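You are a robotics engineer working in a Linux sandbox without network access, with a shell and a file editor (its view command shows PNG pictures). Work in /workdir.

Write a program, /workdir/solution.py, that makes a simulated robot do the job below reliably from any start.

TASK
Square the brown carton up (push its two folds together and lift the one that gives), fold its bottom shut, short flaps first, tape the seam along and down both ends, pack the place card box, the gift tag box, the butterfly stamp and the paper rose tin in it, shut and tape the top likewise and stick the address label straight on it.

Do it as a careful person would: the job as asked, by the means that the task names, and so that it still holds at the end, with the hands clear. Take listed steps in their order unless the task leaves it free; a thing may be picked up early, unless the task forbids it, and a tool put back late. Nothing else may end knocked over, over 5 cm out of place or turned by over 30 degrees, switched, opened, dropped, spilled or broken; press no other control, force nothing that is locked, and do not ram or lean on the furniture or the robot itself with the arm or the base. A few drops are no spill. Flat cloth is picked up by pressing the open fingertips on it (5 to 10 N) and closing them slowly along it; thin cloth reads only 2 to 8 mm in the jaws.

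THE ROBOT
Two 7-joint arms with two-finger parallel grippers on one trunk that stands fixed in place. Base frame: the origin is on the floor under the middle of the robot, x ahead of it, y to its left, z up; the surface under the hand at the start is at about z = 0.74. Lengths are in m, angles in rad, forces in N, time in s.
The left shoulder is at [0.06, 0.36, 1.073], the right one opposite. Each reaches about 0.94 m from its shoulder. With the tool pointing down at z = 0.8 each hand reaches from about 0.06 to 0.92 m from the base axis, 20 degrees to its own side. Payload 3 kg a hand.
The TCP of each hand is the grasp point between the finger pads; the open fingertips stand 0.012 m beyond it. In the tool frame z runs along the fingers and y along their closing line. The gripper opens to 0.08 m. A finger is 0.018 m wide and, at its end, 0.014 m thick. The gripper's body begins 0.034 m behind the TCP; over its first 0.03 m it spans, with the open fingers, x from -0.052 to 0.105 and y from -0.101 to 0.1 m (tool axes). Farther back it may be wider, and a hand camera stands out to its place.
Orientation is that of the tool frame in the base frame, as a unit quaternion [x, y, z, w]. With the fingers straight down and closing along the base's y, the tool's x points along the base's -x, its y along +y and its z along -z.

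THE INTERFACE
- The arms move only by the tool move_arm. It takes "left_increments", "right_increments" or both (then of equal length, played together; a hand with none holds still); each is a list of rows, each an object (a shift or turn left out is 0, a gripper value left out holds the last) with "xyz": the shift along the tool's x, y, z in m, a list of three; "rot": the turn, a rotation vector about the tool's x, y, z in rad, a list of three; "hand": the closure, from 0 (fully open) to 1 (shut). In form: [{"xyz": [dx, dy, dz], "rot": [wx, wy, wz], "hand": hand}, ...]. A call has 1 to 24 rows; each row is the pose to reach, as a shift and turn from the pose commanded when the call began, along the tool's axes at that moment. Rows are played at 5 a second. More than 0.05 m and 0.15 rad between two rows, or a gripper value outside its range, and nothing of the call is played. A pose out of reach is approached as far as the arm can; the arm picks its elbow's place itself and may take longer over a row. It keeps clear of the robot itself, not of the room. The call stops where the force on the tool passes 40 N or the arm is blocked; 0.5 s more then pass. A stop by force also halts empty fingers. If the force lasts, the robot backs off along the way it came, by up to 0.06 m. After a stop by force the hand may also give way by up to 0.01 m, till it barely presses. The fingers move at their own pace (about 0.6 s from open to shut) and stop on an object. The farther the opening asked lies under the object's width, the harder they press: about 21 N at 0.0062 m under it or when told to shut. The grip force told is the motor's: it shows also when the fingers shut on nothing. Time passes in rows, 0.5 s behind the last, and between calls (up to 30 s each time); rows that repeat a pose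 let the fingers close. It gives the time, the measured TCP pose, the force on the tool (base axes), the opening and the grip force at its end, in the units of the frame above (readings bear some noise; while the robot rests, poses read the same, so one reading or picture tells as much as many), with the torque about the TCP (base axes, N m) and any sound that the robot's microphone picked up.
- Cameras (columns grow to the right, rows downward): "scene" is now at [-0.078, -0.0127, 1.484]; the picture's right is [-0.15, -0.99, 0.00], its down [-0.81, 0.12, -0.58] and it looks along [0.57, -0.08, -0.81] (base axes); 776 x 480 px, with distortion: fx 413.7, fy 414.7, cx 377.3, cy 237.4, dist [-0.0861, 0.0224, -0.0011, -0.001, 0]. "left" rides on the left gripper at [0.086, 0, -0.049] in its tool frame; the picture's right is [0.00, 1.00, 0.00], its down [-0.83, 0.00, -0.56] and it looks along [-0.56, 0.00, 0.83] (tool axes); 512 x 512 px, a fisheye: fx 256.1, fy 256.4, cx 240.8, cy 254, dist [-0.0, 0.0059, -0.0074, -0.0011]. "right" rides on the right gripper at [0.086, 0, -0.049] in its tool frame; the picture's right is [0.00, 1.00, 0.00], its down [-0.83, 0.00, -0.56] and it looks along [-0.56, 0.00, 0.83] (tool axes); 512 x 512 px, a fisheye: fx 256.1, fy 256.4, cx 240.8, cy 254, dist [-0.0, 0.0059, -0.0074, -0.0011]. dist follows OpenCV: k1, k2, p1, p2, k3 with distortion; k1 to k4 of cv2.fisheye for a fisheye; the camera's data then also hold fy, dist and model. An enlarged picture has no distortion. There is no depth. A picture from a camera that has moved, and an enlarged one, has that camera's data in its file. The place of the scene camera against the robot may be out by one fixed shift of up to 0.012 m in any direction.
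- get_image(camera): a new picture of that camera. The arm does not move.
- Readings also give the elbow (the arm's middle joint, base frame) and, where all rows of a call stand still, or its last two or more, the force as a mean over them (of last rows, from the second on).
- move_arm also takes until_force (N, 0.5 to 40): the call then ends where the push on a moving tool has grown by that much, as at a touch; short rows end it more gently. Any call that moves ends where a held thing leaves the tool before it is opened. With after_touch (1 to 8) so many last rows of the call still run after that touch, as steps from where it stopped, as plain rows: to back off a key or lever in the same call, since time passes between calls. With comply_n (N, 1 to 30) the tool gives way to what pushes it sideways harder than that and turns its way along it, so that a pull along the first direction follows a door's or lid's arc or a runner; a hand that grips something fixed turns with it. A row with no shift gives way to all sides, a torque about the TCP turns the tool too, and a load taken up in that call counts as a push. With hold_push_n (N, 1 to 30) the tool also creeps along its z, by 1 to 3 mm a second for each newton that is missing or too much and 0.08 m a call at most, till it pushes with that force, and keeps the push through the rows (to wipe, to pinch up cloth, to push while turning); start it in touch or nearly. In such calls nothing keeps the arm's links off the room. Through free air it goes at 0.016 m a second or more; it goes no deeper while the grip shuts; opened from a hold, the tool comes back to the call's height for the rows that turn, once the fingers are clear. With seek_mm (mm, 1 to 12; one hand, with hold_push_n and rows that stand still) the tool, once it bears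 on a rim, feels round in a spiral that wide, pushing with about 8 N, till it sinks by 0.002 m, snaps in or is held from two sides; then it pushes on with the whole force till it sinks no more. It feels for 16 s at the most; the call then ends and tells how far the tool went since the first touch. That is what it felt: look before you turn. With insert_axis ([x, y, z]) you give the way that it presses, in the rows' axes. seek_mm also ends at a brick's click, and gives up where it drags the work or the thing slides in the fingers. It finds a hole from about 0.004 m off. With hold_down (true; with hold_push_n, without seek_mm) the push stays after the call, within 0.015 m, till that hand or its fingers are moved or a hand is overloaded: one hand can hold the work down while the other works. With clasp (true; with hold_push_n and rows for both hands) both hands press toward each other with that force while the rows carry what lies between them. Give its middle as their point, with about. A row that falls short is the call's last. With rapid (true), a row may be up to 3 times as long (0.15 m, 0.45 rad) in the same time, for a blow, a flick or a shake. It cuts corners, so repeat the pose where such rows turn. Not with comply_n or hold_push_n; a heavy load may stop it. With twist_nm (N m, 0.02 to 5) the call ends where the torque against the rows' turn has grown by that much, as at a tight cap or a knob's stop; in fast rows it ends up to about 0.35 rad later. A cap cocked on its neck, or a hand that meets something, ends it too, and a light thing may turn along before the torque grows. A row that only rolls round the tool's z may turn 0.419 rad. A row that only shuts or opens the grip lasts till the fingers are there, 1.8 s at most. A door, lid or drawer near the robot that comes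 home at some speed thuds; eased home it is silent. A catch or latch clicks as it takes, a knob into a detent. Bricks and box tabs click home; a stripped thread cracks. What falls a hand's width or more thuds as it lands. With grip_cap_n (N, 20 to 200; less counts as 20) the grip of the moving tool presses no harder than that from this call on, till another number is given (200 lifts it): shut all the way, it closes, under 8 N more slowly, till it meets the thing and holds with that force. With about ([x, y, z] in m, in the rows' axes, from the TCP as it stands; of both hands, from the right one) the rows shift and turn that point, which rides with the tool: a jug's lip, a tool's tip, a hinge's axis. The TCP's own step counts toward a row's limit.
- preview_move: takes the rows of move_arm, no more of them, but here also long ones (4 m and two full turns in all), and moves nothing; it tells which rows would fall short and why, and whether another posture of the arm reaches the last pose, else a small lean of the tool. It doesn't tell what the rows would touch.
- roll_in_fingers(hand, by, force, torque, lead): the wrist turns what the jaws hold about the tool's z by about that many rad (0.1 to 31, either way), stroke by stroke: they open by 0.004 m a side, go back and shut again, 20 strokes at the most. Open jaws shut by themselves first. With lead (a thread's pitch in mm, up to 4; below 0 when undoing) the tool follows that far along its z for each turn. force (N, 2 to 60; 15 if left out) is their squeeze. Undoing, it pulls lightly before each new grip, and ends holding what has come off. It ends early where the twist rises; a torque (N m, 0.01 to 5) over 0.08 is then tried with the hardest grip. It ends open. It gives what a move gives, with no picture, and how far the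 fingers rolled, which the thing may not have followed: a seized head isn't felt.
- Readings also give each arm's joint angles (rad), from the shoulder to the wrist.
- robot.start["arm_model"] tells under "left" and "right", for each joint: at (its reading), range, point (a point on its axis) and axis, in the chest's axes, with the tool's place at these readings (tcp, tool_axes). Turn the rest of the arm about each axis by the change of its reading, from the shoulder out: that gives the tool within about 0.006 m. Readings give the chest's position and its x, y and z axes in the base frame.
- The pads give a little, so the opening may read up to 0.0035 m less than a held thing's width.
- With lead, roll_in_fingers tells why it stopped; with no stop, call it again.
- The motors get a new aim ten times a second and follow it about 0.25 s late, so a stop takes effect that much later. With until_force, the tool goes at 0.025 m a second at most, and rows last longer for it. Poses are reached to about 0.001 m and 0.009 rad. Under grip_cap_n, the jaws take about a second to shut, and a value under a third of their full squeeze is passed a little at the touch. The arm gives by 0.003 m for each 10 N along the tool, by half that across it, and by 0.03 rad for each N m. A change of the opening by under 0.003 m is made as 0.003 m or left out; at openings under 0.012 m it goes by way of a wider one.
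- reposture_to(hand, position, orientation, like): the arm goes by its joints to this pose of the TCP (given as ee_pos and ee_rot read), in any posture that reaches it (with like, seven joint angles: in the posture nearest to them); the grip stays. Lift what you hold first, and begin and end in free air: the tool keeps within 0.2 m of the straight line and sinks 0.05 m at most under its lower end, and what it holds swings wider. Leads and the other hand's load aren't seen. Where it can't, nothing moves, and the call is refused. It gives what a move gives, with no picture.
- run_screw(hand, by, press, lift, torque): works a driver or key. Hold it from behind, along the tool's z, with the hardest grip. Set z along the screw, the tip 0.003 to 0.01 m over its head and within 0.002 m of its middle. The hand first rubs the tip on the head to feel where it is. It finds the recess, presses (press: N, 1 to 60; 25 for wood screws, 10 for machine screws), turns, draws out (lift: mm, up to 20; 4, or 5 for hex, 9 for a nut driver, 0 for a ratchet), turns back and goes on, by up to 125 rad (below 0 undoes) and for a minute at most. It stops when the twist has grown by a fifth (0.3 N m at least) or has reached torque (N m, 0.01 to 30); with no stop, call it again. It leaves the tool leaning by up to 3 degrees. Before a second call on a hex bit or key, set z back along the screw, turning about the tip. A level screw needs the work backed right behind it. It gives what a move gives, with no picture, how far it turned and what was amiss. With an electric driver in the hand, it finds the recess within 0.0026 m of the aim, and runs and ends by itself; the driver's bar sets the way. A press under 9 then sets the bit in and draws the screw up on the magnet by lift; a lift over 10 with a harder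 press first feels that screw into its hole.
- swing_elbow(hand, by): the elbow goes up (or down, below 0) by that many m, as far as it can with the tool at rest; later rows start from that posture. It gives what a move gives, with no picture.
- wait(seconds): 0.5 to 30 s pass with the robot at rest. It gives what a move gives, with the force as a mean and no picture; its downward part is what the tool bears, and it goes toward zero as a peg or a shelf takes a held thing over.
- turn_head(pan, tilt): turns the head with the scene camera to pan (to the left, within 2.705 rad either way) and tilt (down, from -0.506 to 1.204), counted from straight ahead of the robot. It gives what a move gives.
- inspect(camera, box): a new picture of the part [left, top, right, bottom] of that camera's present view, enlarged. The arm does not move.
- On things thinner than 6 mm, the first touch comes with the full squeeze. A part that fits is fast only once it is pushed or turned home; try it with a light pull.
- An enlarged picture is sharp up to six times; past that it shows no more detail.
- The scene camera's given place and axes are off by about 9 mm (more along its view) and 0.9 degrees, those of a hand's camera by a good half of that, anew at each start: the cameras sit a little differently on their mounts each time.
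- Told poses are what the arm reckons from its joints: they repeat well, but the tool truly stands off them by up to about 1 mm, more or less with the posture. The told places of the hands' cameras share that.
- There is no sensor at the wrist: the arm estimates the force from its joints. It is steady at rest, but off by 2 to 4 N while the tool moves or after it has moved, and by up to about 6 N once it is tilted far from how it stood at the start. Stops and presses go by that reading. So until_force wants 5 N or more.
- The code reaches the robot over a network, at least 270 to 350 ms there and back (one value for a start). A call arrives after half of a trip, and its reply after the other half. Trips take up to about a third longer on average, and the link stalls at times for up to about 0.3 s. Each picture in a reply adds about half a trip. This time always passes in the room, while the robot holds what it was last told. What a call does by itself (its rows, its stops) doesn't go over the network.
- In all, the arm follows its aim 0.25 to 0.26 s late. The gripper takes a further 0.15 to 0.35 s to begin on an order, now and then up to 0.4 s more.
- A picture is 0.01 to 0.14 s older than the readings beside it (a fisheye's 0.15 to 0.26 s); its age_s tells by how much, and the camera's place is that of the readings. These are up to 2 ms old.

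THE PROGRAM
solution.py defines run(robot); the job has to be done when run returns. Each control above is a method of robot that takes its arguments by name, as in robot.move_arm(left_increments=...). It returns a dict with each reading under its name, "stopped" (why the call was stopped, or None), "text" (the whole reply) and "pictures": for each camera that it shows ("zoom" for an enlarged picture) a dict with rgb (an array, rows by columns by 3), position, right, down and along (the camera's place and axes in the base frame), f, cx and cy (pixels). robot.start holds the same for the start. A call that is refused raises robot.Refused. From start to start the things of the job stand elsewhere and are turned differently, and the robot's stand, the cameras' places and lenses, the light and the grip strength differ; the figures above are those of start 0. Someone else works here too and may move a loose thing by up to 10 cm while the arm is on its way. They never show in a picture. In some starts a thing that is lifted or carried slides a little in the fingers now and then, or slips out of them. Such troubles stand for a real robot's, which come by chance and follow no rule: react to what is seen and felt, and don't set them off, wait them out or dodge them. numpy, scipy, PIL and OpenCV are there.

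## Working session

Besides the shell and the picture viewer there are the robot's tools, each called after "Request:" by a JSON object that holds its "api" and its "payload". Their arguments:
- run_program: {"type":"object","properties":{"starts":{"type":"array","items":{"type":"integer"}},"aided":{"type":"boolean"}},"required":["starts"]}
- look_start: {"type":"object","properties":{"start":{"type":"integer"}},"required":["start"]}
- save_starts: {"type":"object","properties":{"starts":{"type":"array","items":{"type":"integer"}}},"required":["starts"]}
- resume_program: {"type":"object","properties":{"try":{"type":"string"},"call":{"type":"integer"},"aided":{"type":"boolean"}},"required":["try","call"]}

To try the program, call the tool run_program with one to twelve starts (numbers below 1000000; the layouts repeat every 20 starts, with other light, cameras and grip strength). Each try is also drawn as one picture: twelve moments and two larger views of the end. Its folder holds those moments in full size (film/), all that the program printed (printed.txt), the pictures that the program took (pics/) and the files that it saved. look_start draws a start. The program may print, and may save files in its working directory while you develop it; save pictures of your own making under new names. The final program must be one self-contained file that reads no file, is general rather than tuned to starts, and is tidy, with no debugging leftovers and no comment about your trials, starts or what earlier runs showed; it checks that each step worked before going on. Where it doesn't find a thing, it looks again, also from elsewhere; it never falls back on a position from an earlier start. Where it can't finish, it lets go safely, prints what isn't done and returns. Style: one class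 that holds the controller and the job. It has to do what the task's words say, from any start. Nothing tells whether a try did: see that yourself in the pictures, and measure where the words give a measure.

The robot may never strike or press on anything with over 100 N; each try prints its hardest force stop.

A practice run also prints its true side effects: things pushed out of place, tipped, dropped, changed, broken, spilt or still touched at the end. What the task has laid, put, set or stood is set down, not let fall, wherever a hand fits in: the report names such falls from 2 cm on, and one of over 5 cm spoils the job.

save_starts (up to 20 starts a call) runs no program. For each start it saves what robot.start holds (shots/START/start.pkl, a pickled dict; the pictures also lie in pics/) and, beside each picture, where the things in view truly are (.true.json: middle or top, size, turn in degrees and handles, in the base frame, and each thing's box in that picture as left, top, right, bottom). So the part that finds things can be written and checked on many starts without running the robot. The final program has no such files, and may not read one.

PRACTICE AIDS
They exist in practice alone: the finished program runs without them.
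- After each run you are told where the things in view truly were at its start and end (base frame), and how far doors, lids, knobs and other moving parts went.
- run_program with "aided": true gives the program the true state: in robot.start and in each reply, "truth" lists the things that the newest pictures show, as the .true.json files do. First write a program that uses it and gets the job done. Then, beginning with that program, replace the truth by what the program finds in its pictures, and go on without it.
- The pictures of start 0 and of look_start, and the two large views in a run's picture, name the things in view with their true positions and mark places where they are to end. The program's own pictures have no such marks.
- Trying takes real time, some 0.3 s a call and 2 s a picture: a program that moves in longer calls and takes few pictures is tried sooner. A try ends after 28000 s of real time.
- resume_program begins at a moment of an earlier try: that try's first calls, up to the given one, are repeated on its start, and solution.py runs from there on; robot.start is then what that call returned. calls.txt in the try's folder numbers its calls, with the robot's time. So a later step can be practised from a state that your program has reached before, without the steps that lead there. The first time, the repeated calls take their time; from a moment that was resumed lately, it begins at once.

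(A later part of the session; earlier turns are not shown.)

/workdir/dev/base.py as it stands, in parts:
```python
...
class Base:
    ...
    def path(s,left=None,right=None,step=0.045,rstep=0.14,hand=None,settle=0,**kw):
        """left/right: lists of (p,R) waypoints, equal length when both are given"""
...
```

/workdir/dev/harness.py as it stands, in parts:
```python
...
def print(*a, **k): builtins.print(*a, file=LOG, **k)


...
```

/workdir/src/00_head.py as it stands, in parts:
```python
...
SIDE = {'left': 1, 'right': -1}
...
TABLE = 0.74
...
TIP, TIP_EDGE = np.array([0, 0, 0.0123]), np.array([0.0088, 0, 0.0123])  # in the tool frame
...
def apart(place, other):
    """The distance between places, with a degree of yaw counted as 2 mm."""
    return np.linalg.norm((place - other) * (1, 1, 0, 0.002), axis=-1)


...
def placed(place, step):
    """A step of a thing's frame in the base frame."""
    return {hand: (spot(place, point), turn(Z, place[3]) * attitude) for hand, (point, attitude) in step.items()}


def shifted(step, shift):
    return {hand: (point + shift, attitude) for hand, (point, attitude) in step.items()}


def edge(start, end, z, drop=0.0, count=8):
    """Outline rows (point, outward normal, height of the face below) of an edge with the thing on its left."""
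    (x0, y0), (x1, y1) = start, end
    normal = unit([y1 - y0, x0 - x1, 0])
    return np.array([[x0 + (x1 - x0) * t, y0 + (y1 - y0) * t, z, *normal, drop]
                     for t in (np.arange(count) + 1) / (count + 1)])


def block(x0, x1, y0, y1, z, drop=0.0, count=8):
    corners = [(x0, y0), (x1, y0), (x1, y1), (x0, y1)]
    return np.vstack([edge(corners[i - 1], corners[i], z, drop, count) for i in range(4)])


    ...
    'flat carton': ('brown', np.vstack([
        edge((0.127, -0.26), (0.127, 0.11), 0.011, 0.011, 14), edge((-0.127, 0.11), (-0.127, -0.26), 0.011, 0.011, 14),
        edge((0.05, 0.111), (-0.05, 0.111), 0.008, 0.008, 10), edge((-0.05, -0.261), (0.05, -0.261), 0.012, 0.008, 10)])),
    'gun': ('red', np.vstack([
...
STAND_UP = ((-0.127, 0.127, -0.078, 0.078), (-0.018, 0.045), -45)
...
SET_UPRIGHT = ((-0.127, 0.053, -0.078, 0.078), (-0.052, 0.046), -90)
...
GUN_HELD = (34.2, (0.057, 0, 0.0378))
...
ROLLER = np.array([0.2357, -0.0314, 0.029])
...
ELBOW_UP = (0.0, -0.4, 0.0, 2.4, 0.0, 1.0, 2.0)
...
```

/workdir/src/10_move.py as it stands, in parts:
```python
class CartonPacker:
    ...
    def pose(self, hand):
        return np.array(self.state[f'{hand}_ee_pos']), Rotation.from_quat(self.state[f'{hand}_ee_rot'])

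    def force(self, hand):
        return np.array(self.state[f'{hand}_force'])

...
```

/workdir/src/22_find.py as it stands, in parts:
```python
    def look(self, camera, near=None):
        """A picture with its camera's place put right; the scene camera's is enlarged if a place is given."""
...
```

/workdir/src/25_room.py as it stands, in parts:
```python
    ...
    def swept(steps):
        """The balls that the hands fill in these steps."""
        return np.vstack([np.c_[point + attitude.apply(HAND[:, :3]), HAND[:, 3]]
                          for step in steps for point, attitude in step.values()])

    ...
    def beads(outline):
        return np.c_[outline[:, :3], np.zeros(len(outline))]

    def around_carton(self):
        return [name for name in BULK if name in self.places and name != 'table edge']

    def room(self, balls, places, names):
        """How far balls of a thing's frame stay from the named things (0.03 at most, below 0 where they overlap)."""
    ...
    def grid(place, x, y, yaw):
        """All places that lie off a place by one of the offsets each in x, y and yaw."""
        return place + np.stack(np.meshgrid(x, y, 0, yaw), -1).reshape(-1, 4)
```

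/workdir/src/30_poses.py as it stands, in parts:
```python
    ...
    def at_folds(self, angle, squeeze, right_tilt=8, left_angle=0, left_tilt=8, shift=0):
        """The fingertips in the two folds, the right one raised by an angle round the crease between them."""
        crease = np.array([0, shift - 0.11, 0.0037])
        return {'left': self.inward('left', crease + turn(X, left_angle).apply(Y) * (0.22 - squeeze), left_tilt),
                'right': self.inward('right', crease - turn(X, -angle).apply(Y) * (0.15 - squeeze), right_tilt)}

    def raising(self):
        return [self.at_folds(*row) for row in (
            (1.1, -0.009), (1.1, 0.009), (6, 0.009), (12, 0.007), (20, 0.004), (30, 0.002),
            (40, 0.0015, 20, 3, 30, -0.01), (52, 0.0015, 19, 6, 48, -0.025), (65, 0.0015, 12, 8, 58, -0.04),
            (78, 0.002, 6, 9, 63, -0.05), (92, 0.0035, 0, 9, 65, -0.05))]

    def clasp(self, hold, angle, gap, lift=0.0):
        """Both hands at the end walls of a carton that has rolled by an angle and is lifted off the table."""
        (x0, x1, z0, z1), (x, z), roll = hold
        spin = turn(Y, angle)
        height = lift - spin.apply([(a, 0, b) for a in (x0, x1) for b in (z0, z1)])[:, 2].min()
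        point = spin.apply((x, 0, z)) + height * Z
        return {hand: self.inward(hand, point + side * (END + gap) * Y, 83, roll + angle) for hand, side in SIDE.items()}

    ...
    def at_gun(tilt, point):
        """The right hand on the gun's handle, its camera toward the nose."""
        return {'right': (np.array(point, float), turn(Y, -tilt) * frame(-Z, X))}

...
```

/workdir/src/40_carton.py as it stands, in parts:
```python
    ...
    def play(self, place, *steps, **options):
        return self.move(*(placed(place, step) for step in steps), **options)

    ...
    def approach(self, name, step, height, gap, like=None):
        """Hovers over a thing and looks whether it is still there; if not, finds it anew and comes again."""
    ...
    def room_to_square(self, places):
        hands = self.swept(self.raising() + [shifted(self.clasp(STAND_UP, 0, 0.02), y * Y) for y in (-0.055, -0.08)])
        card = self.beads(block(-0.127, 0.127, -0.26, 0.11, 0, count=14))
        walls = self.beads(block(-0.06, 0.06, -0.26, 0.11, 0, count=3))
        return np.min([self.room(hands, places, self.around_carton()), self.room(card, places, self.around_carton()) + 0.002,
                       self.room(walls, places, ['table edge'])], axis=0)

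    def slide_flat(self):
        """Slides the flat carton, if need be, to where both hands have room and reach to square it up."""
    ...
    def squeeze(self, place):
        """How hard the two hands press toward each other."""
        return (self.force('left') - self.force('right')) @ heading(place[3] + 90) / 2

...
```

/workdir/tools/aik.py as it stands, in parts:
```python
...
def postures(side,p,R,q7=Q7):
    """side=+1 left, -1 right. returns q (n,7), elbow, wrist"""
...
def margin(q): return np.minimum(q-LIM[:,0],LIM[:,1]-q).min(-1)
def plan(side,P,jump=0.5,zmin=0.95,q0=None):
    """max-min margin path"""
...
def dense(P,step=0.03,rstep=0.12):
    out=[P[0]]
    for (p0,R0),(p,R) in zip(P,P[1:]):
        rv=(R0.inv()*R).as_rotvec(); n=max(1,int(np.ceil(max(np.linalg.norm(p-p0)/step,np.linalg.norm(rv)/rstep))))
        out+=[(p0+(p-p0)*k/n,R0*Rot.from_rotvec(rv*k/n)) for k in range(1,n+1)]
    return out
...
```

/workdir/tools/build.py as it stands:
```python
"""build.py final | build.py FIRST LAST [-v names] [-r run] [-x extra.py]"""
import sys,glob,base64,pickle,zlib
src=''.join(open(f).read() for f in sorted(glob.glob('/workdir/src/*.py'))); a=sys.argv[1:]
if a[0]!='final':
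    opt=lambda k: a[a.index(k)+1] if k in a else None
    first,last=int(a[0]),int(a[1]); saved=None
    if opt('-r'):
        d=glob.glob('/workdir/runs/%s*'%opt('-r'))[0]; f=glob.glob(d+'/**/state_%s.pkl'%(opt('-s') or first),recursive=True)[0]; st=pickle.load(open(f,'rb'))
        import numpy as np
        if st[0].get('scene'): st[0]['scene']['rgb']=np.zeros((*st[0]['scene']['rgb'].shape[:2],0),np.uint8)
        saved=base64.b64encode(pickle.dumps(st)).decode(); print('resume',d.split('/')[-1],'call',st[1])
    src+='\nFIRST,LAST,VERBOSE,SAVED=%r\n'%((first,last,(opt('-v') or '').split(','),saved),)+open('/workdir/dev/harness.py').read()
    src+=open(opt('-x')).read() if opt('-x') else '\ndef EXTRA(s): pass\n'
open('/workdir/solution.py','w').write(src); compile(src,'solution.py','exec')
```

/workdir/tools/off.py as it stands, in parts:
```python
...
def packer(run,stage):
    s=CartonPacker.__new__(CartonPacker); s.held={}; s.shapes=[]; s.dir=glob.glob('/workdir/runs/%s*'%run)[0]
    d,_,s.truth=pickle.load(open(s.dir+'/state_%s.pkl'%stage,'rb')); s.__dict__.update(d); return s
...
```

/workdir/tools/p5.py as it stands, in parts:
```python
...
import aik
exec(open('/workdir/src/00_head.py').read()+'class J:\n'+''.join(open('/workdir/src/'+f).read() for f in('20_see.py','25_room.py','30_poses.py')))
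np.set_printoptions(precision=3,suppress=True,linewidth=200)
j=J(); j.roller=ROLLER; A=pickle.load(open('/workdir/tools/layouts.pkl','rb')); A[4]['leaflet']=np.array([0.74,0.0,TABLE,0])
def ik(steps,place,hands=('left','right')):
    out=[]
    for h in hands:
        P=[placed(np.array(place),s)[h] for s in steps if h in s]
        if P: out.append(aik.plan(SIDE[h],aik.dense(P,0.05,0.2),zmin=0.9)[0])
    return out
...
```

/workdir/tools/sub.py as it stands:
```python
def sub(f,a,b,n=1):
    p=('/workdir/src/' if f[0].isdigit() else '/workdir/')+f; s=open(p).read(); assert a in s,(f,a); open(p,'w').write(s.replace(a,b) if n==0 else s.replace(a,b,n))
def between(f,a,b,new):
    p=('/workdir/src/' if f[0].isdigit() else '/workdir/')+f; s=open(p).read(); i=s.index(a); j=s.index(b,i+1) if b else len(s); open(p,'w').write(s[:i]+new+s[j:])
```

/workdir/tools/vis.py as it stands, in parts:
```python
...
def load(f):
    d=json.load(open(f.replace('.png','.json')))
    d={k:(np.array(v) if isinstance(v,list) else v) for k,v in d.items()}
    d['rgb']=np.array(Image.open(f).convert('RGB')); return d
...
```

```bash
cd /workdir; cat > /tmp/a.py <<'E'
exec(open('/workdir/tools/p11.py').read().split("if __name__")[0])
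for run in ('072_start0','072_start13'):
    s=packer(run,1); s.roller=ROLLER; place=s.places['flat carton']
    places = s.grid(place, np.arange(-10, 11) * 0.01, np.arange(-16, 17) * 0.005, np.arange(-12, 13) * 2.5)
    strain = np.maximum(np.abs(places[:, 3] - 4) - 14, 0) / 500 + np.maximum(np.abs(places[:, 0] - 0.51) - 0.09, 0) / 3
    way = apart(places, place); room=s.room_to_square(places)
    for i in (np.argmax(np.minimum(room, 0.013) - strain - 0.03 * way), np.argmax(room)):
        P=places[i:i+1]; print(run,P,room[i],strain[i])
        for n in s.around_carton():
            r=[s.room(s.swept([{h:st[h]} for st in s.raising()]),P,[n])[0] for h in SIDE]+[s.room(s.swept([shifted(s.clasp(STAND_UP, 0, 0.02), y * Y) for y in (-0.055, -0.08)]),P,[n])[0],s.room(s.beads(block(-0.127, 0.127, -0.26, 0.11, 0, count=14)),P,[n])[0]]
            if min(r)<0.02: print('   ',n,np.array(r),s.places[n])
E
python3 /tmp/a.py
```

```text
072_start0 [[ 0.418  0.064  0.74  -3.852]] -0.0033444260429272687 0.0005771556096692276
    gun [ 0.03  -0.003  0.028  0.03 ] [ 0.313 -0.339  0.74   3.464]
    board [-0.003  0.03   0.03   0.008] [ 0.528  0.306  0.74  -8.364]
    butterfly stamp [-0.001  0.03   0.03   0.03 ] [ 0.471  0.243  0.746 -2.906]
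    paper rose tin [0.017 0.03  0.03  0.03 ] [0.565 0.228 0.746 0.   ]
072_start0 [[ 0.338  0.064  0.74  -8.852]] 0.019967091965337417 0.027243822276335882
    butterfly stamp [0.02 0.03 0.03 0.03] [ 0.471  0.243  0.746 -2.906]
072_start13 [[ 0.43   0.168  0.74  -2.997]] 0.004763008024088331 0.0
    gun [0.03  0.009 0.03  0.03 ] [ 0.35  -0.219  0.74  -5.198]
    board [0.009 0.03  0.03  0.019] [  0.437   0.449   0.74  -58.003]
    place card box [0.007 0.03  0.005 0.03 ] [ 0.407  0.376  0.746 31.546]
072_start13 [[ 0.32   0.153  0.74  -0.497]] 0.021014717382109704 0.0332543918203784
```

```bash
cd /workdir; cat > /tmp/a.py <<'E'
import sys; sys.path.insert(0,'/workdir/tools')
from p5 import *
old=aik.postures
def fam(s7,s2):
    def f(side,p,R):
        q,e,w=old(side,p,R); k=(np.sign(q[:,1])==s2)&((q[:,6]>-0.8)==(s7>0)) if f.first else np.ones(len(q),bool); f.first=False
        return q[k],e[k],w[k]
    f.first=True; return f
steps=j.raising(); steps=[shifted(steps[0],0.07*Z)]+steps
rs=steps+[{'right':j.at_folds(a,0.003,-3,shift=-0.05)['right']} for a in (106,120,133)]
for place in [(x,y,w) for x in (0.33,0.36,0.39,0.42) for y in (0.06,0.17,0.28) for w in (-8,5)]:
  out=[]
  for h in SIDE:
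        aik.postures=fam(1,-1)
        P=[placed(np.array([place[0],place[1],TABLE,place[2]]),s)[h] for s in rs if h in s]
        m,Q=aik.plan(SIDE[h],aik.dense(P,0.03,0.1),zmin=0.9); out.append(m)
  aik.postures=old
  print(place,np.round(out,2),np.round(ik([j.clasp(STAND_UP,0,0.02,0.06),j.clasp(STAND_UP,0,0)],[place[0],place[1]-0.08,TABLE,place[2]]),2))
E
python3 /tmp/a.py; for n in 5; do tail -22 runs/072_start$n/log.txt | sed 's/  */ /g' | cut -c1-200; done
```

```text
(0.33, 0.06, -8) [0.03 0.02] [0.2  0.15]
(0.33, 0.06, 5) [0.14 0.11] [0.17 0.14]
(0.33, 0.17, -8) [ 0.12 -0.5 ] [0.25 0.25]
(0.33, 0.17, 5) [0.13 0.12] [0.02 0.25]
(0.33, 0.28, -8) [ 0.14 -0.5 ] [0.48 0.36]
(0.33, 0.28, 5) [ 0.1 -0.5] [0.29 0.52]
(0.36, 0.06, -8) [0.19 0.1 ] [0.28 0.09]
(0.36, 0.06, 5) [0.17 0.28] [0.17 0.23]
(0.36, 0.17, -8) [ 0.12 -0.5 ] [0.33 0.31]
(0.36, 0.17, 5) [0.2  0.09] [0.09 0.31]
(0.36, 0.28, -8) [ 0.23 -0.5 ] [0.53 0.42]
(0.36, 0.28, 5) [ 0.14 -0.5 ] [0.32 0.56]
(0.39, 0.06, -8) [0.15 0.1 ] [0.37 0.11]
(0.39, 0.06, 5) [0.03 0.36] [0.19 0.31]
(0.39, 0.17, -8) [ 0.24 -0.5 ] [0.41 0.36]
(0.39, 0.17, 5) [0.2  0.09] [0.17 0.38]
(0.39, 0.28, -8) [ 0.32 -0.5 ] [0.59 0.48]
(0.39, 0.28, 5) [ 0.14 -0.5 ] [0.36 0.61]
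(0.42, 0.06, -8) [-0.5   0.18] [0.45 0.2 ]
(0.42, 0.06, 5) [0.02 0.42] [0.27 0.4 ]
(0.42, 0.17, -8) [ 0.39 -0.5 ] [0.49 0.41]
(0.42, 0.17, 5) [0.25 0.06] [0.25 0.46]
(0.42, 0.28, -8) [ 0.34 -0.5 ] [0.66 0.55]
(0.42, 0.28, 5) [ 0.31 -0.5 ] [0.42 0.66]
FAILED at call 74
 ~~~~~~~~~~~~~~^^^^^^^^^^^^^^^^^^^^^^^^^^^^^^^^^^^^^^^^^^^^^
 File "solution.py", line 791, in roll_over
 self.move(*(placed(place + (goal - place) * angle / 90, self.clasp(hold, angle, -0.0035, 0.025))
 ~~~~~~~~~^^^^^^^^^^^^^^^^^^^^^^^^^^^^^^^^^^^^^^^^^^^^^^^^^^^^^^^^^^^^^^^^^^^^^^^^^^^^^^^^^^^^^^^
 for angle in range(6, 91, 6)))
 ^^^^^^^^^^^^^^^^^^^^^^^^^^^^^^
 File "solution.py", line 259, in move
 raise RuntimeError(stopped or f'the {short[0]} hand fell short of its pose')
RuntimeError: the right hand fell short of its pose

left [0.49 0.28 0.904] [ 0.7 1.4 -1.3] [-1.29 0.98 1.06 2.21 0.41 1.28 1.64]
right [0.425 0.034 0.917] [ 1.5 -4.5 1. ] [-0.86 1.73 1.22 2.63 -0.17 -0.42 2.07]
time_s: 196.0
left_ee_pos: [0.4905, 0.2798, 0.9043]
left_ee_rot: [0.622, -0.397, 0.144, 0.659]
left_force: [0.7, 1.4, -1.3]
left_ft_torque: [-0.18, 0.38, 0.03]
left_finger_gap: 0.0404
left_gripper_force: 0.2
left_joint angles: [-1.293, 0.983, 1.065, 2.21, 0.408, 1.283, 1.637]
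left_elbow: [0.2071, 0.
```

```bash
cd /workdir; cat dev/x3.py; cat > tools/p12.py <<'E'
import sys; sys.path.insert(0,'/workdir/tools')
from p5 import *
old=aik.postures
def fams(h,P,zmin=0.9,step=0.04):
    P=aik.dense(P,step,0.12); res=[]
    for s2 in (1,-1):
      for s7 in (1,-1):
       for s5 in (0,1):
        def f(side,p,R):
            q,e,w=old(side,p,R); k=(np.sign(q[:,1])==s2)&((q[:,6]>-0.8)==(s7>0))&((np.abs(q[:,4])>1.57)==s5) if f.first else np.ones(len(q),bool); f.first=False
            return q[k],e[k],w[k]
        f.first=True; aik.postures=f
        m,Q=aik.plan(SIDE[h],P,zmin=zmin)
        if Q is not None and m>0: res.append((m,Q[0,:7],Q[-1,:7]))
    aik.postures=old
    return sorted(res,key=lambda r:-r[0])
def show(tag,h,P,n=3,**k):
    print(tag,h)
    for m,a,b in fams(h,P,**k)[:n]: print('    %.2f'%m,np.round(a,1),np.round(b,1))
if __name__=='__main__':
  for hold,name in ((STAND_UP,'stand'),(SET_UPRIGHT,'upright')):
    for a,b in (((0.42,0.09,-7),(0.43,0.17,-15)),((0.44,0.2,-9),(0.42,0.23,-15)),((0.42,-0.03,10),(0.42,-0.05,-15)),((0.6,0.0,4),(0.58,0.05,-15))):
      a=np.array([a[0],a[1],TABLE,a[2]]); b=np.array([b[0],b[1],TABLE,b[2]])
      for h in SIDE:
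        show((name,a[[0,1,3]],b[[0,1,3]]),h,[placed(a,j.clasp(hold,0,0.03,0.15))[h]]+[placed(a+(b-a)*t/90,j.clasp(hold,t,0,0.012))[h] for t in range(0,91,15)],2)
E
python3 tools/p12.py; grep -E "roll_over" runs/072_start3/log.txt | head -5
```

```text
def EXTRA(s):
    def preview(steps, hand):
        o, back = s.aim[hand][0], s.aim[hand][1].inv()
        rows = [{'xyz': back.apply(st[hand][0] - o).tolist(), 'rot': (back * st[hand][1]).as_rotvec().tolist()} for st in steps if hand in st]
        return s.robot.preview_move(**{hand + '_increments': rows})
    steps = s.raising(); steps = [shifted(steps[0], 0.07 * Z)] + steps
    rs = steps + [{'right': s.at_folds(a, 0.003, -3, shift=-0.05)['right']} for a in (106, 120, 133)]
    s.rest(); first = True
    for pl in [(0.40, 0.07, 0), (0.42, 0.07, 15), (0.42, 0.07, -10), (0.5, 0.07, 0), (0.5, 0.2, -8), (0.5, 0.0, 15), (0.6, 0.07, 0), (0.6, 0.07, 15), (0.6, 0.07, -10)]:
        place = np.array([pl[0], pl[1], TABLE, pl[2]]); P = [placed(place, st) for st in rs]
        for like in ((0, -0.4, 0, 2.4, 0, 1.0, 2.0), (-0.7, -0.5, 1.1, 2.5, 0.6, 0.9, 1.5)):
            for hand in SIDE:
                p, R = P[0][hand]
                try:
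                    s.repose({hand: (np.append(p[:2], 1.05), R)}, like)
                except RuntimeError as e:
                    print(pl, hand, 'refused', str(e)[:100]); continue
                r = preview(P, hand)
                if first: print({k: v for k, v in r.items() if k != 'pictures'}); first = False
                print(pl, like[0], hand, np.round(s.state[hand + '_joint angles'], 2), r['text'][:150].replace('\n', ' '))
    print(s.state['time_s'])
('stand', array([ 0.42,  0.09, -7.  ]), array([  0.43,   0.17, -15.  ])) left
    0.43 [ 1.3  1.  -1.6  2.6  1.7  2.5 -0.4] [ 0.6  0.9 -0.9  2.   1.4  2.3  1. ]
    0.42 [-1.9 -1.   1.5  2.6  1.7  2.5 -0.4] [-2.4 -1.1  2.   2.   1.5  2.4  1. ]
('stand', array([ 0.42,  0.09, -7.  ]), array([  0.43,   0.17, -15.  ])) right
    0.38 [-1.3  1.3  1.7  2.7  2.2  0.1 -1.2] [-0.8  1.3  1.3  2.3  2.   0.3  0.4]
    0.38 [ 1.9 -1.3 -1.5  2.7  2.2  0.1 -1.2] [ 2.4 -1.3 -1.8  2.3  2.   0.3  0.4]
('stand', array([ 0.44,  0.2 , -9.  ]), array([  0.42,   0.23, -15.  ])) left
    0.70 [ 0.8  0.7 -1.4  2.3  1.3  2.4 -0.5] [ 0.4  0.9 -0.9  2.   1.2  2.3  0.9]
    0.57 [ 1.6 -0.3 -2.1  2.4  0.9  1.6 -0.2] [ 1.9 -0.9 -2.3  2.1  0.5  1.5  1.5]
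('stand', array([ 0.44,  0.2 , -9.  ]), array([  0.42,   0.23, -15.  ])) right
    0.51 [-0.9  0.7  1.6  2.5  2.4  0.6 -0.9] [-0.5  1.2  1.2  2.2  2.2  0.5  0.3]
    0.48 [-0.9  0.5  1.6  2.6  2.3  0.7 -0.8] [-0.6  1.2  1.2  2.2  2.2  0.4  0.3]
('stand', array([ 0.42, -0.03, 10.  ]), array([  0.42,  -0.05, -15.  ])) left
    0.24 [-1.5  1.5  1.7  2.8  1.9 -0.1 -1. ] [-0.8  1.   1.   2.2  0.8  0.9  1.5]
    0.24 [ 1.6 -1.5 -1.4  2.8  1.9 -0.1 -1. ] [ 2.4 -1.  -2.1  2.2  0.8  0.9  1.5]
('stand', array([ 0.42, -0.03, 10.  ]), array([  0.42,  -0.05, -15.  ])) right
    0.35 [-1.7  0.2  1.6  2.6  1.3  1.4 -0.2] [-1.   0.4  0.9  2.7  1.5  1.2  1. ]
    0.35 [ 1.5 -0.2 -1.5  2.6  1.3  1.4 -0.2] [ 2.2 -0.4 -2.2  2.7  1.5  1.2  1. ]
('stand', array([0.6, 0. , 4. ]), array([  0.58,   0.05, -15.  ])) left
    0.66 [-1.1  0.5  1.2  2.3  1.4  1.  -0.2] [ 0.4  0.9 -0.5  1.5  1.5  2.   1.4]
    0.66 [ 0.4  0.2 -0.4  2.3  1.7  1.5 -0.2] [ 0.4  0.9 -0.5  1.5  1.5  2.   1.4]
('stand', array([0.6, 0. , 4. ]), array([  0.58,   0.05, -15.  ])) right
    0.87 [-0.5  0.4  0.6  2.2  1.4  1.3 -0.1] [-0.4  0.6  0.6  2.2  1.7  1.1  1.1]
    0.87 [ 0.8  0.4 -0.8  2.2  1.7  1.7 -0.1] [-0.4  0.6  0.6  2.2  1.7  1.1  1.1]
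('upright', array([ 0.42,  0.09, -7.  ]), array([  0.43,   0.17, -15.  ])) left
    0.33 [ 1.3  0.9 -1.7  2.7  1.7  2.6 -1.2] [ 0.8  1.3 -1.2  2.1  1.8  2.6  0.2]
    0.33 [-1.8 -0.9  1.5  2.7  1.7  2.6 -1.2] [-2.3 -1.3  1.9  2.1  1.8  2.6  0.2]
('upright', array([ 0.42,  0.09, -7.  ]), array([  0.43,   0.17, -15.  ])) right
    0.31 [-1.3  1.4  1.6  2.7  2.3  0.2 -2.2] [-0.7  1.4  1.2  2.3  2.2  0.3 -0.7]
    0.31 [ 1.8 -1.4 -1.5  2.7  2.3  0.2 -2.2] [ 2.4 -1.4 -1.9  2.3  2.2  0.3 -0.7]
('upright', array([ 0.44,  0.2 , -9.  ]), array([  0.42,   0.23, -15.  ])) left
    0.62 [ 0.8  0.7 -1.4  2.4  1.3  2.4 -1.3] [ 0.4  0.9 -0.8  2.   1.3  2.1  0.2]
    0.54 [ 1.6 -0.2 -2.2  2.5  1.   1.8 -1. ] [ 1.9 -0.9 -2.3  2.1  0.5  1.3  0.7]
('upright', array([ 0.44,  0.2 , -9.  ]), array([  0.42,   0.23, -15.  ])) right
    0.39 [-0.9  0.6  1.6  2.6  2.5  0.8 -1.8] [-0.5  1.3  1.2  2.2  2.3  0.5 -0.7]
    0.29 [ 0.5 -0.1  0.3  2.7  2.6  1.1 -1.3] [-0.1  0.7  0.8  2.3  2.4  0.9 -0.2]
('upright', array([ 0.42, -0.03, 10.  ]), array([  0.42,  -0.05, -15.  ])) left
    0.20 [-1.6  1.5  1.6  2.8  2.2  0.  -2.2] [-0.7  1.   1.   2.2  0.9  0.8  0.6]
    0.20 [ 1.6 -1.5 -1.5  2.8  2.2  0.  -2.2] [ 2.4 -1.  -2.1  2.2  0.9  0.8  0.6]
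('upright', array([ 0.42, -0.03, 10.  ]), array([  0.42,  -0.05, -15.  ])) right
    0.32 [ 2.1  0.1 -2.3  2.7  1.4  1.7 -1.1] [ 1.9 -0.9 -2.   2.7  1.4  0.7  0.1]
    0.32 [-1.  -0.1  0.9  2.7  1.4  1.7 -1.1] [-1.3  0.9  1.1  2.7  1.4  0.7  0.1]
('upright', array([0.6, 0. , 4. ]), array([  0.58,   0.05, -15.  ])) left
    0.60 [-1.3  0.7  1.4  2.4  1.4  0.9 -1. ] [-0.6  1.1  0.7  1.6  0.7  1.2  0.8]
    0.60 [-0.5  0.2  0.5  2.4  1.7  1.4 -1. ] [-0.5  1.1  0.7  1.6  0.8  1.3  0.8]
('upright', array([0.6, 0. , 4. ]), array([  0.58,   0.05, -15.  ])) right
    0.75 [ 0.8  0.4 -0.8  2.3  1.8  1.8 -1. ] [ 0.5  0.6 -0.3  2.2  2.1  1.4  0.4]
    0.75 [-1.   0.5  1.   2.3  1.4  1.2 -1. ] [0.  0.6 0.2 2.2 1.9 1.2 0.3]
  #43 roll_over:785 l[-0.3  0.3  0.1] 0.040 r[ 0.8  1.8 -1. ] 0.040 rw75 
  #44 roll_over:787 l[-5.2 18.7  4. ] 0.040 r[  1.9 -14.6   6.3] 0.041 rw78 
  #45 roll_over:790 l[-1.1  7.  -1.8] 0.040 r[-0.1 -6.4 -2.1] 0.040 rw90 
  #46 roll_over:791 l[0.9 7.7 0.1] 0.040 r[-3.1 -7.9 -1.2] 0.040 rw90 
  #47 roll_over:793 l[0.8 8.6 0. ] 0.040 r[-1.4 -7.6  2.4] 0.040 rw90 
```

```bash
cd /workdir; tail -8 runs/072_start0/log.txt | head -3 | cut -c1-200; grep -E "^right \[|^left \[" runs/072_start0/log.txt; cat > /tmp/a.py <<'E'
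import sys; sys.path.insert(0,'/workdir/tools')
from p12 import *
for k in (0,10,19,13,1,12,18):
    g=A[k]['gun']; print(k,g)
    st=placed(g,j.at_gun(*GUN_HELD))
    for dz in (0,0.04,0.09,0.15,0.27):
        out=[]
        for dx in (0,0.03,0.06,0.1):
            q,e,w=aik.postures(-1,st['right'][0]+(dx,0,dz),st['right'][1]); m=aik.margin(q)*(e[:,2]>0.9)
            out.append('%.2f %s'%(m.max(),np.round(q[m.argmax()],1)) if len(q) and dx==0 else '%.2f'%m.max() if len(q) else '-')
        print('   ',dz,*out)
E
python3 /tmp/a.py
```

```text
left_ee_pos: [0.6007, 0.3994, 1.0805]
left_ee_rot: [0.001, 1.0, -0.001, 0.001]
left_force: [0.2, 0.9, -0.9]
left [0.601 0.399 1.081] [ 0.2  0.9 -0.9] [-1.58  0.57  1.7   2.04 -0.6   1.25  0.35]
right [ 0.362 -0.337  0.848] [0.1 1.5 4.3] [ 0.92 -0.22 -1.03  2.91 -2.87  0.26 -0.5 ]
0 [ 0.311 -0.338  0.74   3.   ]
    0 0.11 [-1.7  0.9  1.1  2.9 -2.7  0.7 -1.4] 0.19 0.26 0.34
    0.04 0.12 [-1.7  0.4  1.4  2.9 -2.7  0.4 -0.9] 0.20 0.28 0.38
    0.09 0.13 [-2.4  0.3  2.2  2.9 -2.7  0.2 -0.7] 0.21 0.29 0.39
    0.15 0.16 [-0.  -0.4  0.3  2.9  2.7 -0.1  0.7] 0.24 0.32 0.43
    0.27 0.08 [ 0.4 -0.6 -0.1  2.7  2.8 -0.5  0.5] 0.11 0.13 0.22
10 [  0.315  -0.102   0.74  -11.692]
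    0 0.55 [ 1.8  0.7 -1.   2.5 -2.1 -0.   0.1] 0.59 0.64 0.70
    0.04 0.44 [ 2.   0.7 -1.3  2.6 -1.7 -0.1 -0.3] 0.49 0.54 0.61
    0.09 0.29 [ 2.6  1.  -1.3  2.8  1.5  0.4 -2.9] 0.35 0.42 0.52
    0.15 0.25 [-1.   1.1  1.8  2.8 -1.7  1.4 -1. ] 0.31 0.38 0.48
    0.27 0.34 [-1.1  1.2  2.2  2.7 -1.5  1.6 -1.2] 0.38 0.44 0.52
19 [ 0.32  -0.246  0.74   1.429]
    0 0.25 [-0.4  0.3  0.7  2.8 -2.6  0.5 -0.4] 0.31 0.36 0.44
    0.04 0.24 [ 2.1  0.8 -1.2  2.8  2.6  0.3  1.7] 0.30 0.37 0.46
    0.09 0.24 [-0.5 -0.2  0.8  2.8 -2.6  0.1 -0.2] 0.31 0.38 0.48
    0.15 0.27 [-0.4 -0.4  1.1  2.8  2.6 -0.1  1.3] 0.33 0.41 0.49
    0.27 0.07 [-0.3 -0.6  0.6  2.6 -2.8 -0.5 -0. ] 0.12 0.20 0.30
13 [ 0.348 -0.218  0.74  -6.   ]
    0 0.38 [ 0.6  0.3 -0.2  2.7 -2.5  0.4 -0.2] 0.44 0.50 0.58
    0.04 0.37 [ 1.4  0.2 -0.9  2.7 -2.5  0.2 -0.1] 0.43 0.50 0.59
    0.09 0.37 [ 2.   0.3 -1.6  2.7 -2.5  0.  -0.1] 0.43 0.50 0.60
    0.15 0.39 [ 2.4  0.4 -1.7  2.7  2.5 -0.2  1.6] 0.40 0.40 0.43
    0.27 0.16 [-1.8  1.1  2.3  2.9 -1.4  1.2 -1.7] 0.23 0.31 0.41
1 [ 0.382 -0.238  0.74   0.   ]
    0 0.39 [-0.7  0.5  0.9  2.7 -2.5  0.6 -0.7] 0.44 0.49 0.54
    0.04 0.39 [-0.4  0.2  0.6  2.6 -2.5  0.4 -0.5] 0.46 0.53 0.62
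    0.09 0.40 [ 2.   0.5 -1.3  2.6  2.5  0.1  1.5] 0.47 0.55 0.65
    0.15 0.43 [ 2.3  0.3 -2.1  2.6 -2.4 -0.1 -0.4] 0.48 0.50 0.55
    0.27 0.21 [-1.9  1.   2.2  2.8 -1.4  1.  -1.9] 0.29 0.37 0.48
12 [ 0.388 -0.165  0.74  10.   ]
    0 0.47 [-0.6  0.6  0.9  2.6 -2.4  0.6 -0.9] 0.51 0.54 0.59
    0.04 0.49 [-0.1  0.3  0.5  2.6 -2.4  0.3 -0.7] 0.55 0.61 0.69
    0.09 0.50 [ 0.9  0.1 -0.5  2.5 -2.3  0.1 -0.6] 0.57 0.64 0.72
    0.15 0.47 [ 2.2  0.2 -1.9  2.6 -2.1 -0.1 -0.8] 0.50 0.54 0.61
    0.27 0.32 [-1.6  1.   2.1  2.7 -1.5  1.  -1.8] 0.39 0.47 0.57
18 [ 0.395 -0.35   0.74   6.   ]
    0 0.31 [-1.7  1.2  1.1  2.7 -2.5  0.8 -1.8] 0.37 0.42 0.48
    0.04 0.34 [ 1.5  0.5 -1.2  2.7  2.5  0.5  1.1] 0.41 0.49 0.58
    0.09 0.35 [-1.6  0.4  1.4  2.7 -2.5  0.2 -1.1] 0.43 0.51 0.62
    0.15 0.38 [-2.4  0.2  2.2  2.7 -2.5 -0.  -1. ] 0.46 0.53 0.57
    0.27 0.18 [-2.1  1.3  2.1  2.9 -1.5  1.  -2.3] 0.26 0.35 0.47
```

```bash
cd /workdir; python3 - <<'E'
import json,glob,numpy as np
for k in range(20):
    seen={}
    for f in glob.glob('shots/%d/pics/*.true.json'%k):
        d=json.load(open(f))
        for t in (d if isinstance(d,list) else d.get('things',d)):
            seen[t['name']]=t
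    o=[(n,t) for n,t in seen.items() if not any(w in n for w in('carton','tape gun','place card','gift tag','butterfly','rose tin','order board','address label'))]
    g=seen.get('red parcel tape gun'); l=seen.get('address label')
    print(k,'gun',g and np.round(g['handles'][0][:2],2),'label',l and (np.round(l['centre'][:2],2),l['yaw']),[(n[:14],np.round(t['centre'][:2],2).tolist(),np.round(t['size'],2).tolist()) for n,t in o])
E
```

```text
0 gun [ 0.31 -0.34] label (array([ 0.44, -0.51]), -108.0) []
1 gun [ 0.38 -0.24] label (array([ 0.5 , -0.39]), -130.0) []
2 gun [ 0.48 -0.31] label (array([ 0.54, -0.47]), -89.0) []
3 gun [ 0.56 -0.35] label (array([ 0.58, -0.53]), -54.0) []
4 gun [ 0.49 -0.31] label (array([ 0.63, -0.48]), -59.0) []
5 gun [ 0.42 -0.21] label (array([ 0.43, -0.35]), -128.0) []
6 gun [ 0.53 -0.35] label (array([ 0.59, -0.5 ]), -124.0) []
7 gun [ 0.44 -0.31] label (array([ 0.54, -0.44]), -90.0) []
8 gun None label (array([ 0.52, -0.47]), -83.0) []
9 gun None label (array([ 0.52, -0.46]), -68.0) []
10 gun None label (array([ 0.41, -0.31]), -82.0) []
11 gun [ 0.53 -0.32] label (array([ 0.63, -0.49]), -112.0) []
12 gun [ 0.39 -0.16] label (array([ 0.48, -0.32]), -105.0) []
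13 gun [ 0.35 -0.22] label (array([ 0.46, -0.4 ]), -115.0) []
14 gun None label (array([ 0.5 , -0.45]), -82.0) []
15 gun [ 0.47 -0.36] label (array([ 0.54, -0.52]), -81.0) []
16 gun [ 0.44 -0.21] label (array([ 0.54, -0.34]), -90.0) []
17 gun [ 0.43 -0.33] label (array([ 0.57, -0.52]), -75.0) []
18 gun [ 0.4  -0.35] label (array([ 0.5 , -0.53]), -70.0) []
19 gun None label (array([ 0.47, -0.42]), -94.0) []
```

```bash
cd /workdir; grep -rh "every row\|in reach" runs/0[67]*/log.txt | head -3 | cut -c1-400; python3 - <<'E'
exec(open('/workdir/tools/sub.py').read())
sub('00_head.py','''        edge((0.127, -0.26), (0.127, 0.11), 0.011, 0.011, 14), edge((-0.127, 0.11), (-0.127, -0.26), 0.011, 0.011, 14),
''','''        edge((0.127, -0.26), (0.127, -0.04), 0.011, 0.008, 9), edge((0.127, -0.04), (0.127, 0.11), 0.004, 0.004, 6),
        edge((-0.127, 0.11), (-0.127, -0.11), 0.006, 0.006, 9), edge((-0.125, -0.11), (-0.125, -0.26), 0.009, 0.005, 6),
''')
E
cat > dev/x5.py <<'E'
def EXTRA(s):
    def ang():
        return {n.split()[2]: t['now'] for n, t in s.truth.items() if n.startswith('brown carton') and n.endswith('wall') and 'now' in t}
    def edge_z(h, part):
        p, R = s.pose(h); return (p + R.apply(part))[2] - TABLE
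    s.slide_flat()
    place = s.places['flat carton']
    first = s.at_folds(1.1, -0.009)
    s.approach('flat carton', first, 0.07, 0.048, ELBOW_UP)
    s.play(place, shifted(first, 0.015 * Z), pace=0.03)
    s.play(place, first, pace=0.004)
    outer = TIP_EDGE * (-1, 1, 1)
    lev = {}
    for depth in (0.003, 0.006):
        low = {h: (p - (0, 0, (p + R.apply(outer))[2] + depth), R) for h, (p, R) in first.items()}
        s.play(place, low, pace=0.002)
        lev = {h: edge_z(h, outer) for h in SIDE}
        print('touch', depth, {h: '%.2f F%.1f' % (lev[h] * 1e3, s.force(h)[2]) for h in SIDE}, ang())
    s.play(place, first, pace=0.004)
    tests = [(3, 8.2, 9), (3, 6.6, 9), (3, 5, 9), (3, 9.5, 9), (4.5, 8.2, 9), (4.5, 6.6, 9), (3, 8.2, 13), (3, 6.6, 13), (3, 5, 13), (3, 9.5, 13), (4.5, 8.2, 13), (4.5, 6.6, 13)]
    for zl, zr, sq in tests:
        def at(a, q):
            st = s.at_folds(2 + a, q)
            return {'left': shifted(st, (zl / 1e3 - 0.0037 + lev['left']) * Z)['left'], 'right': shifted(st, (zr / 1e3 - 0.0037 - 0.15 * np.sin(np.radians(2)) + lev['right']) * Z)['right']}
        s.play(place, at(0, -0.006), pace=0.004)
        z0 = [(edge_z(h, TIP_EDGE) - lev[h]) * 1e3 for h in SIDE]; free = s.squeeze(place)
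        s.play(place, at(0, sq / 1e3), pace=0.005)
        f1 = s.squeeze(place) - free; z1 = [(edge_z(h, TIP_EDGE) - lev[h]) * 1e3 for h in SIDE]
        s.play(place, at(4, sq / 1e3), at(10, sq / 1e3 - 0.002), pace=0.005)
        f2 = s.squeeze(place) - free; s.look('scene', place); a = ang()
        s.play(place, at(4, sq / 1e3), at(-0.5, sq / 1e3), at(-0.5, -0.006), pace=0.005)
        print('T', zl, zr, sq, 'z', np.round(z0, 1), np.round(z1, 1), 'F %.0f %.0f' % (f1, f2), 'open', a.get('back', a), 'after', ang().get('back'))
E
python3 tools/build.py 0 1 -v S -x dev/x5.py
```

```text
{'stopped': None, 'text': 'every row is in reach', 'every row is in reach': '', 'truth': [{'name': 'brown carton', 'centre': [0.51, 0.07, 0.742], 'size': [0.22, 0.101, 0.004], 'yaw': -90.0, 'tilt': 0, 'foot_top_z': [0.74, 0.743]}, {'name': 'place card box', 'centre': [0.523, 0.368, 0.762], 'size': [0.055, 0.1, 0.032], 'yaw': 101.0, 'tilt': 0, 'foot_top_z': [0.746, 0.778]}, {'name': 'brown carton i
(0.4, 0.07, 0) 0 left [ 0.13 -0.55  0.25  2.66  0.32  1.    1.74] every row is in reach
(0.4, 0.07, 0) 0 right [ 0.12 -0.56  0.24  2.67  0.3   1.    1.73] every row is in reach
```

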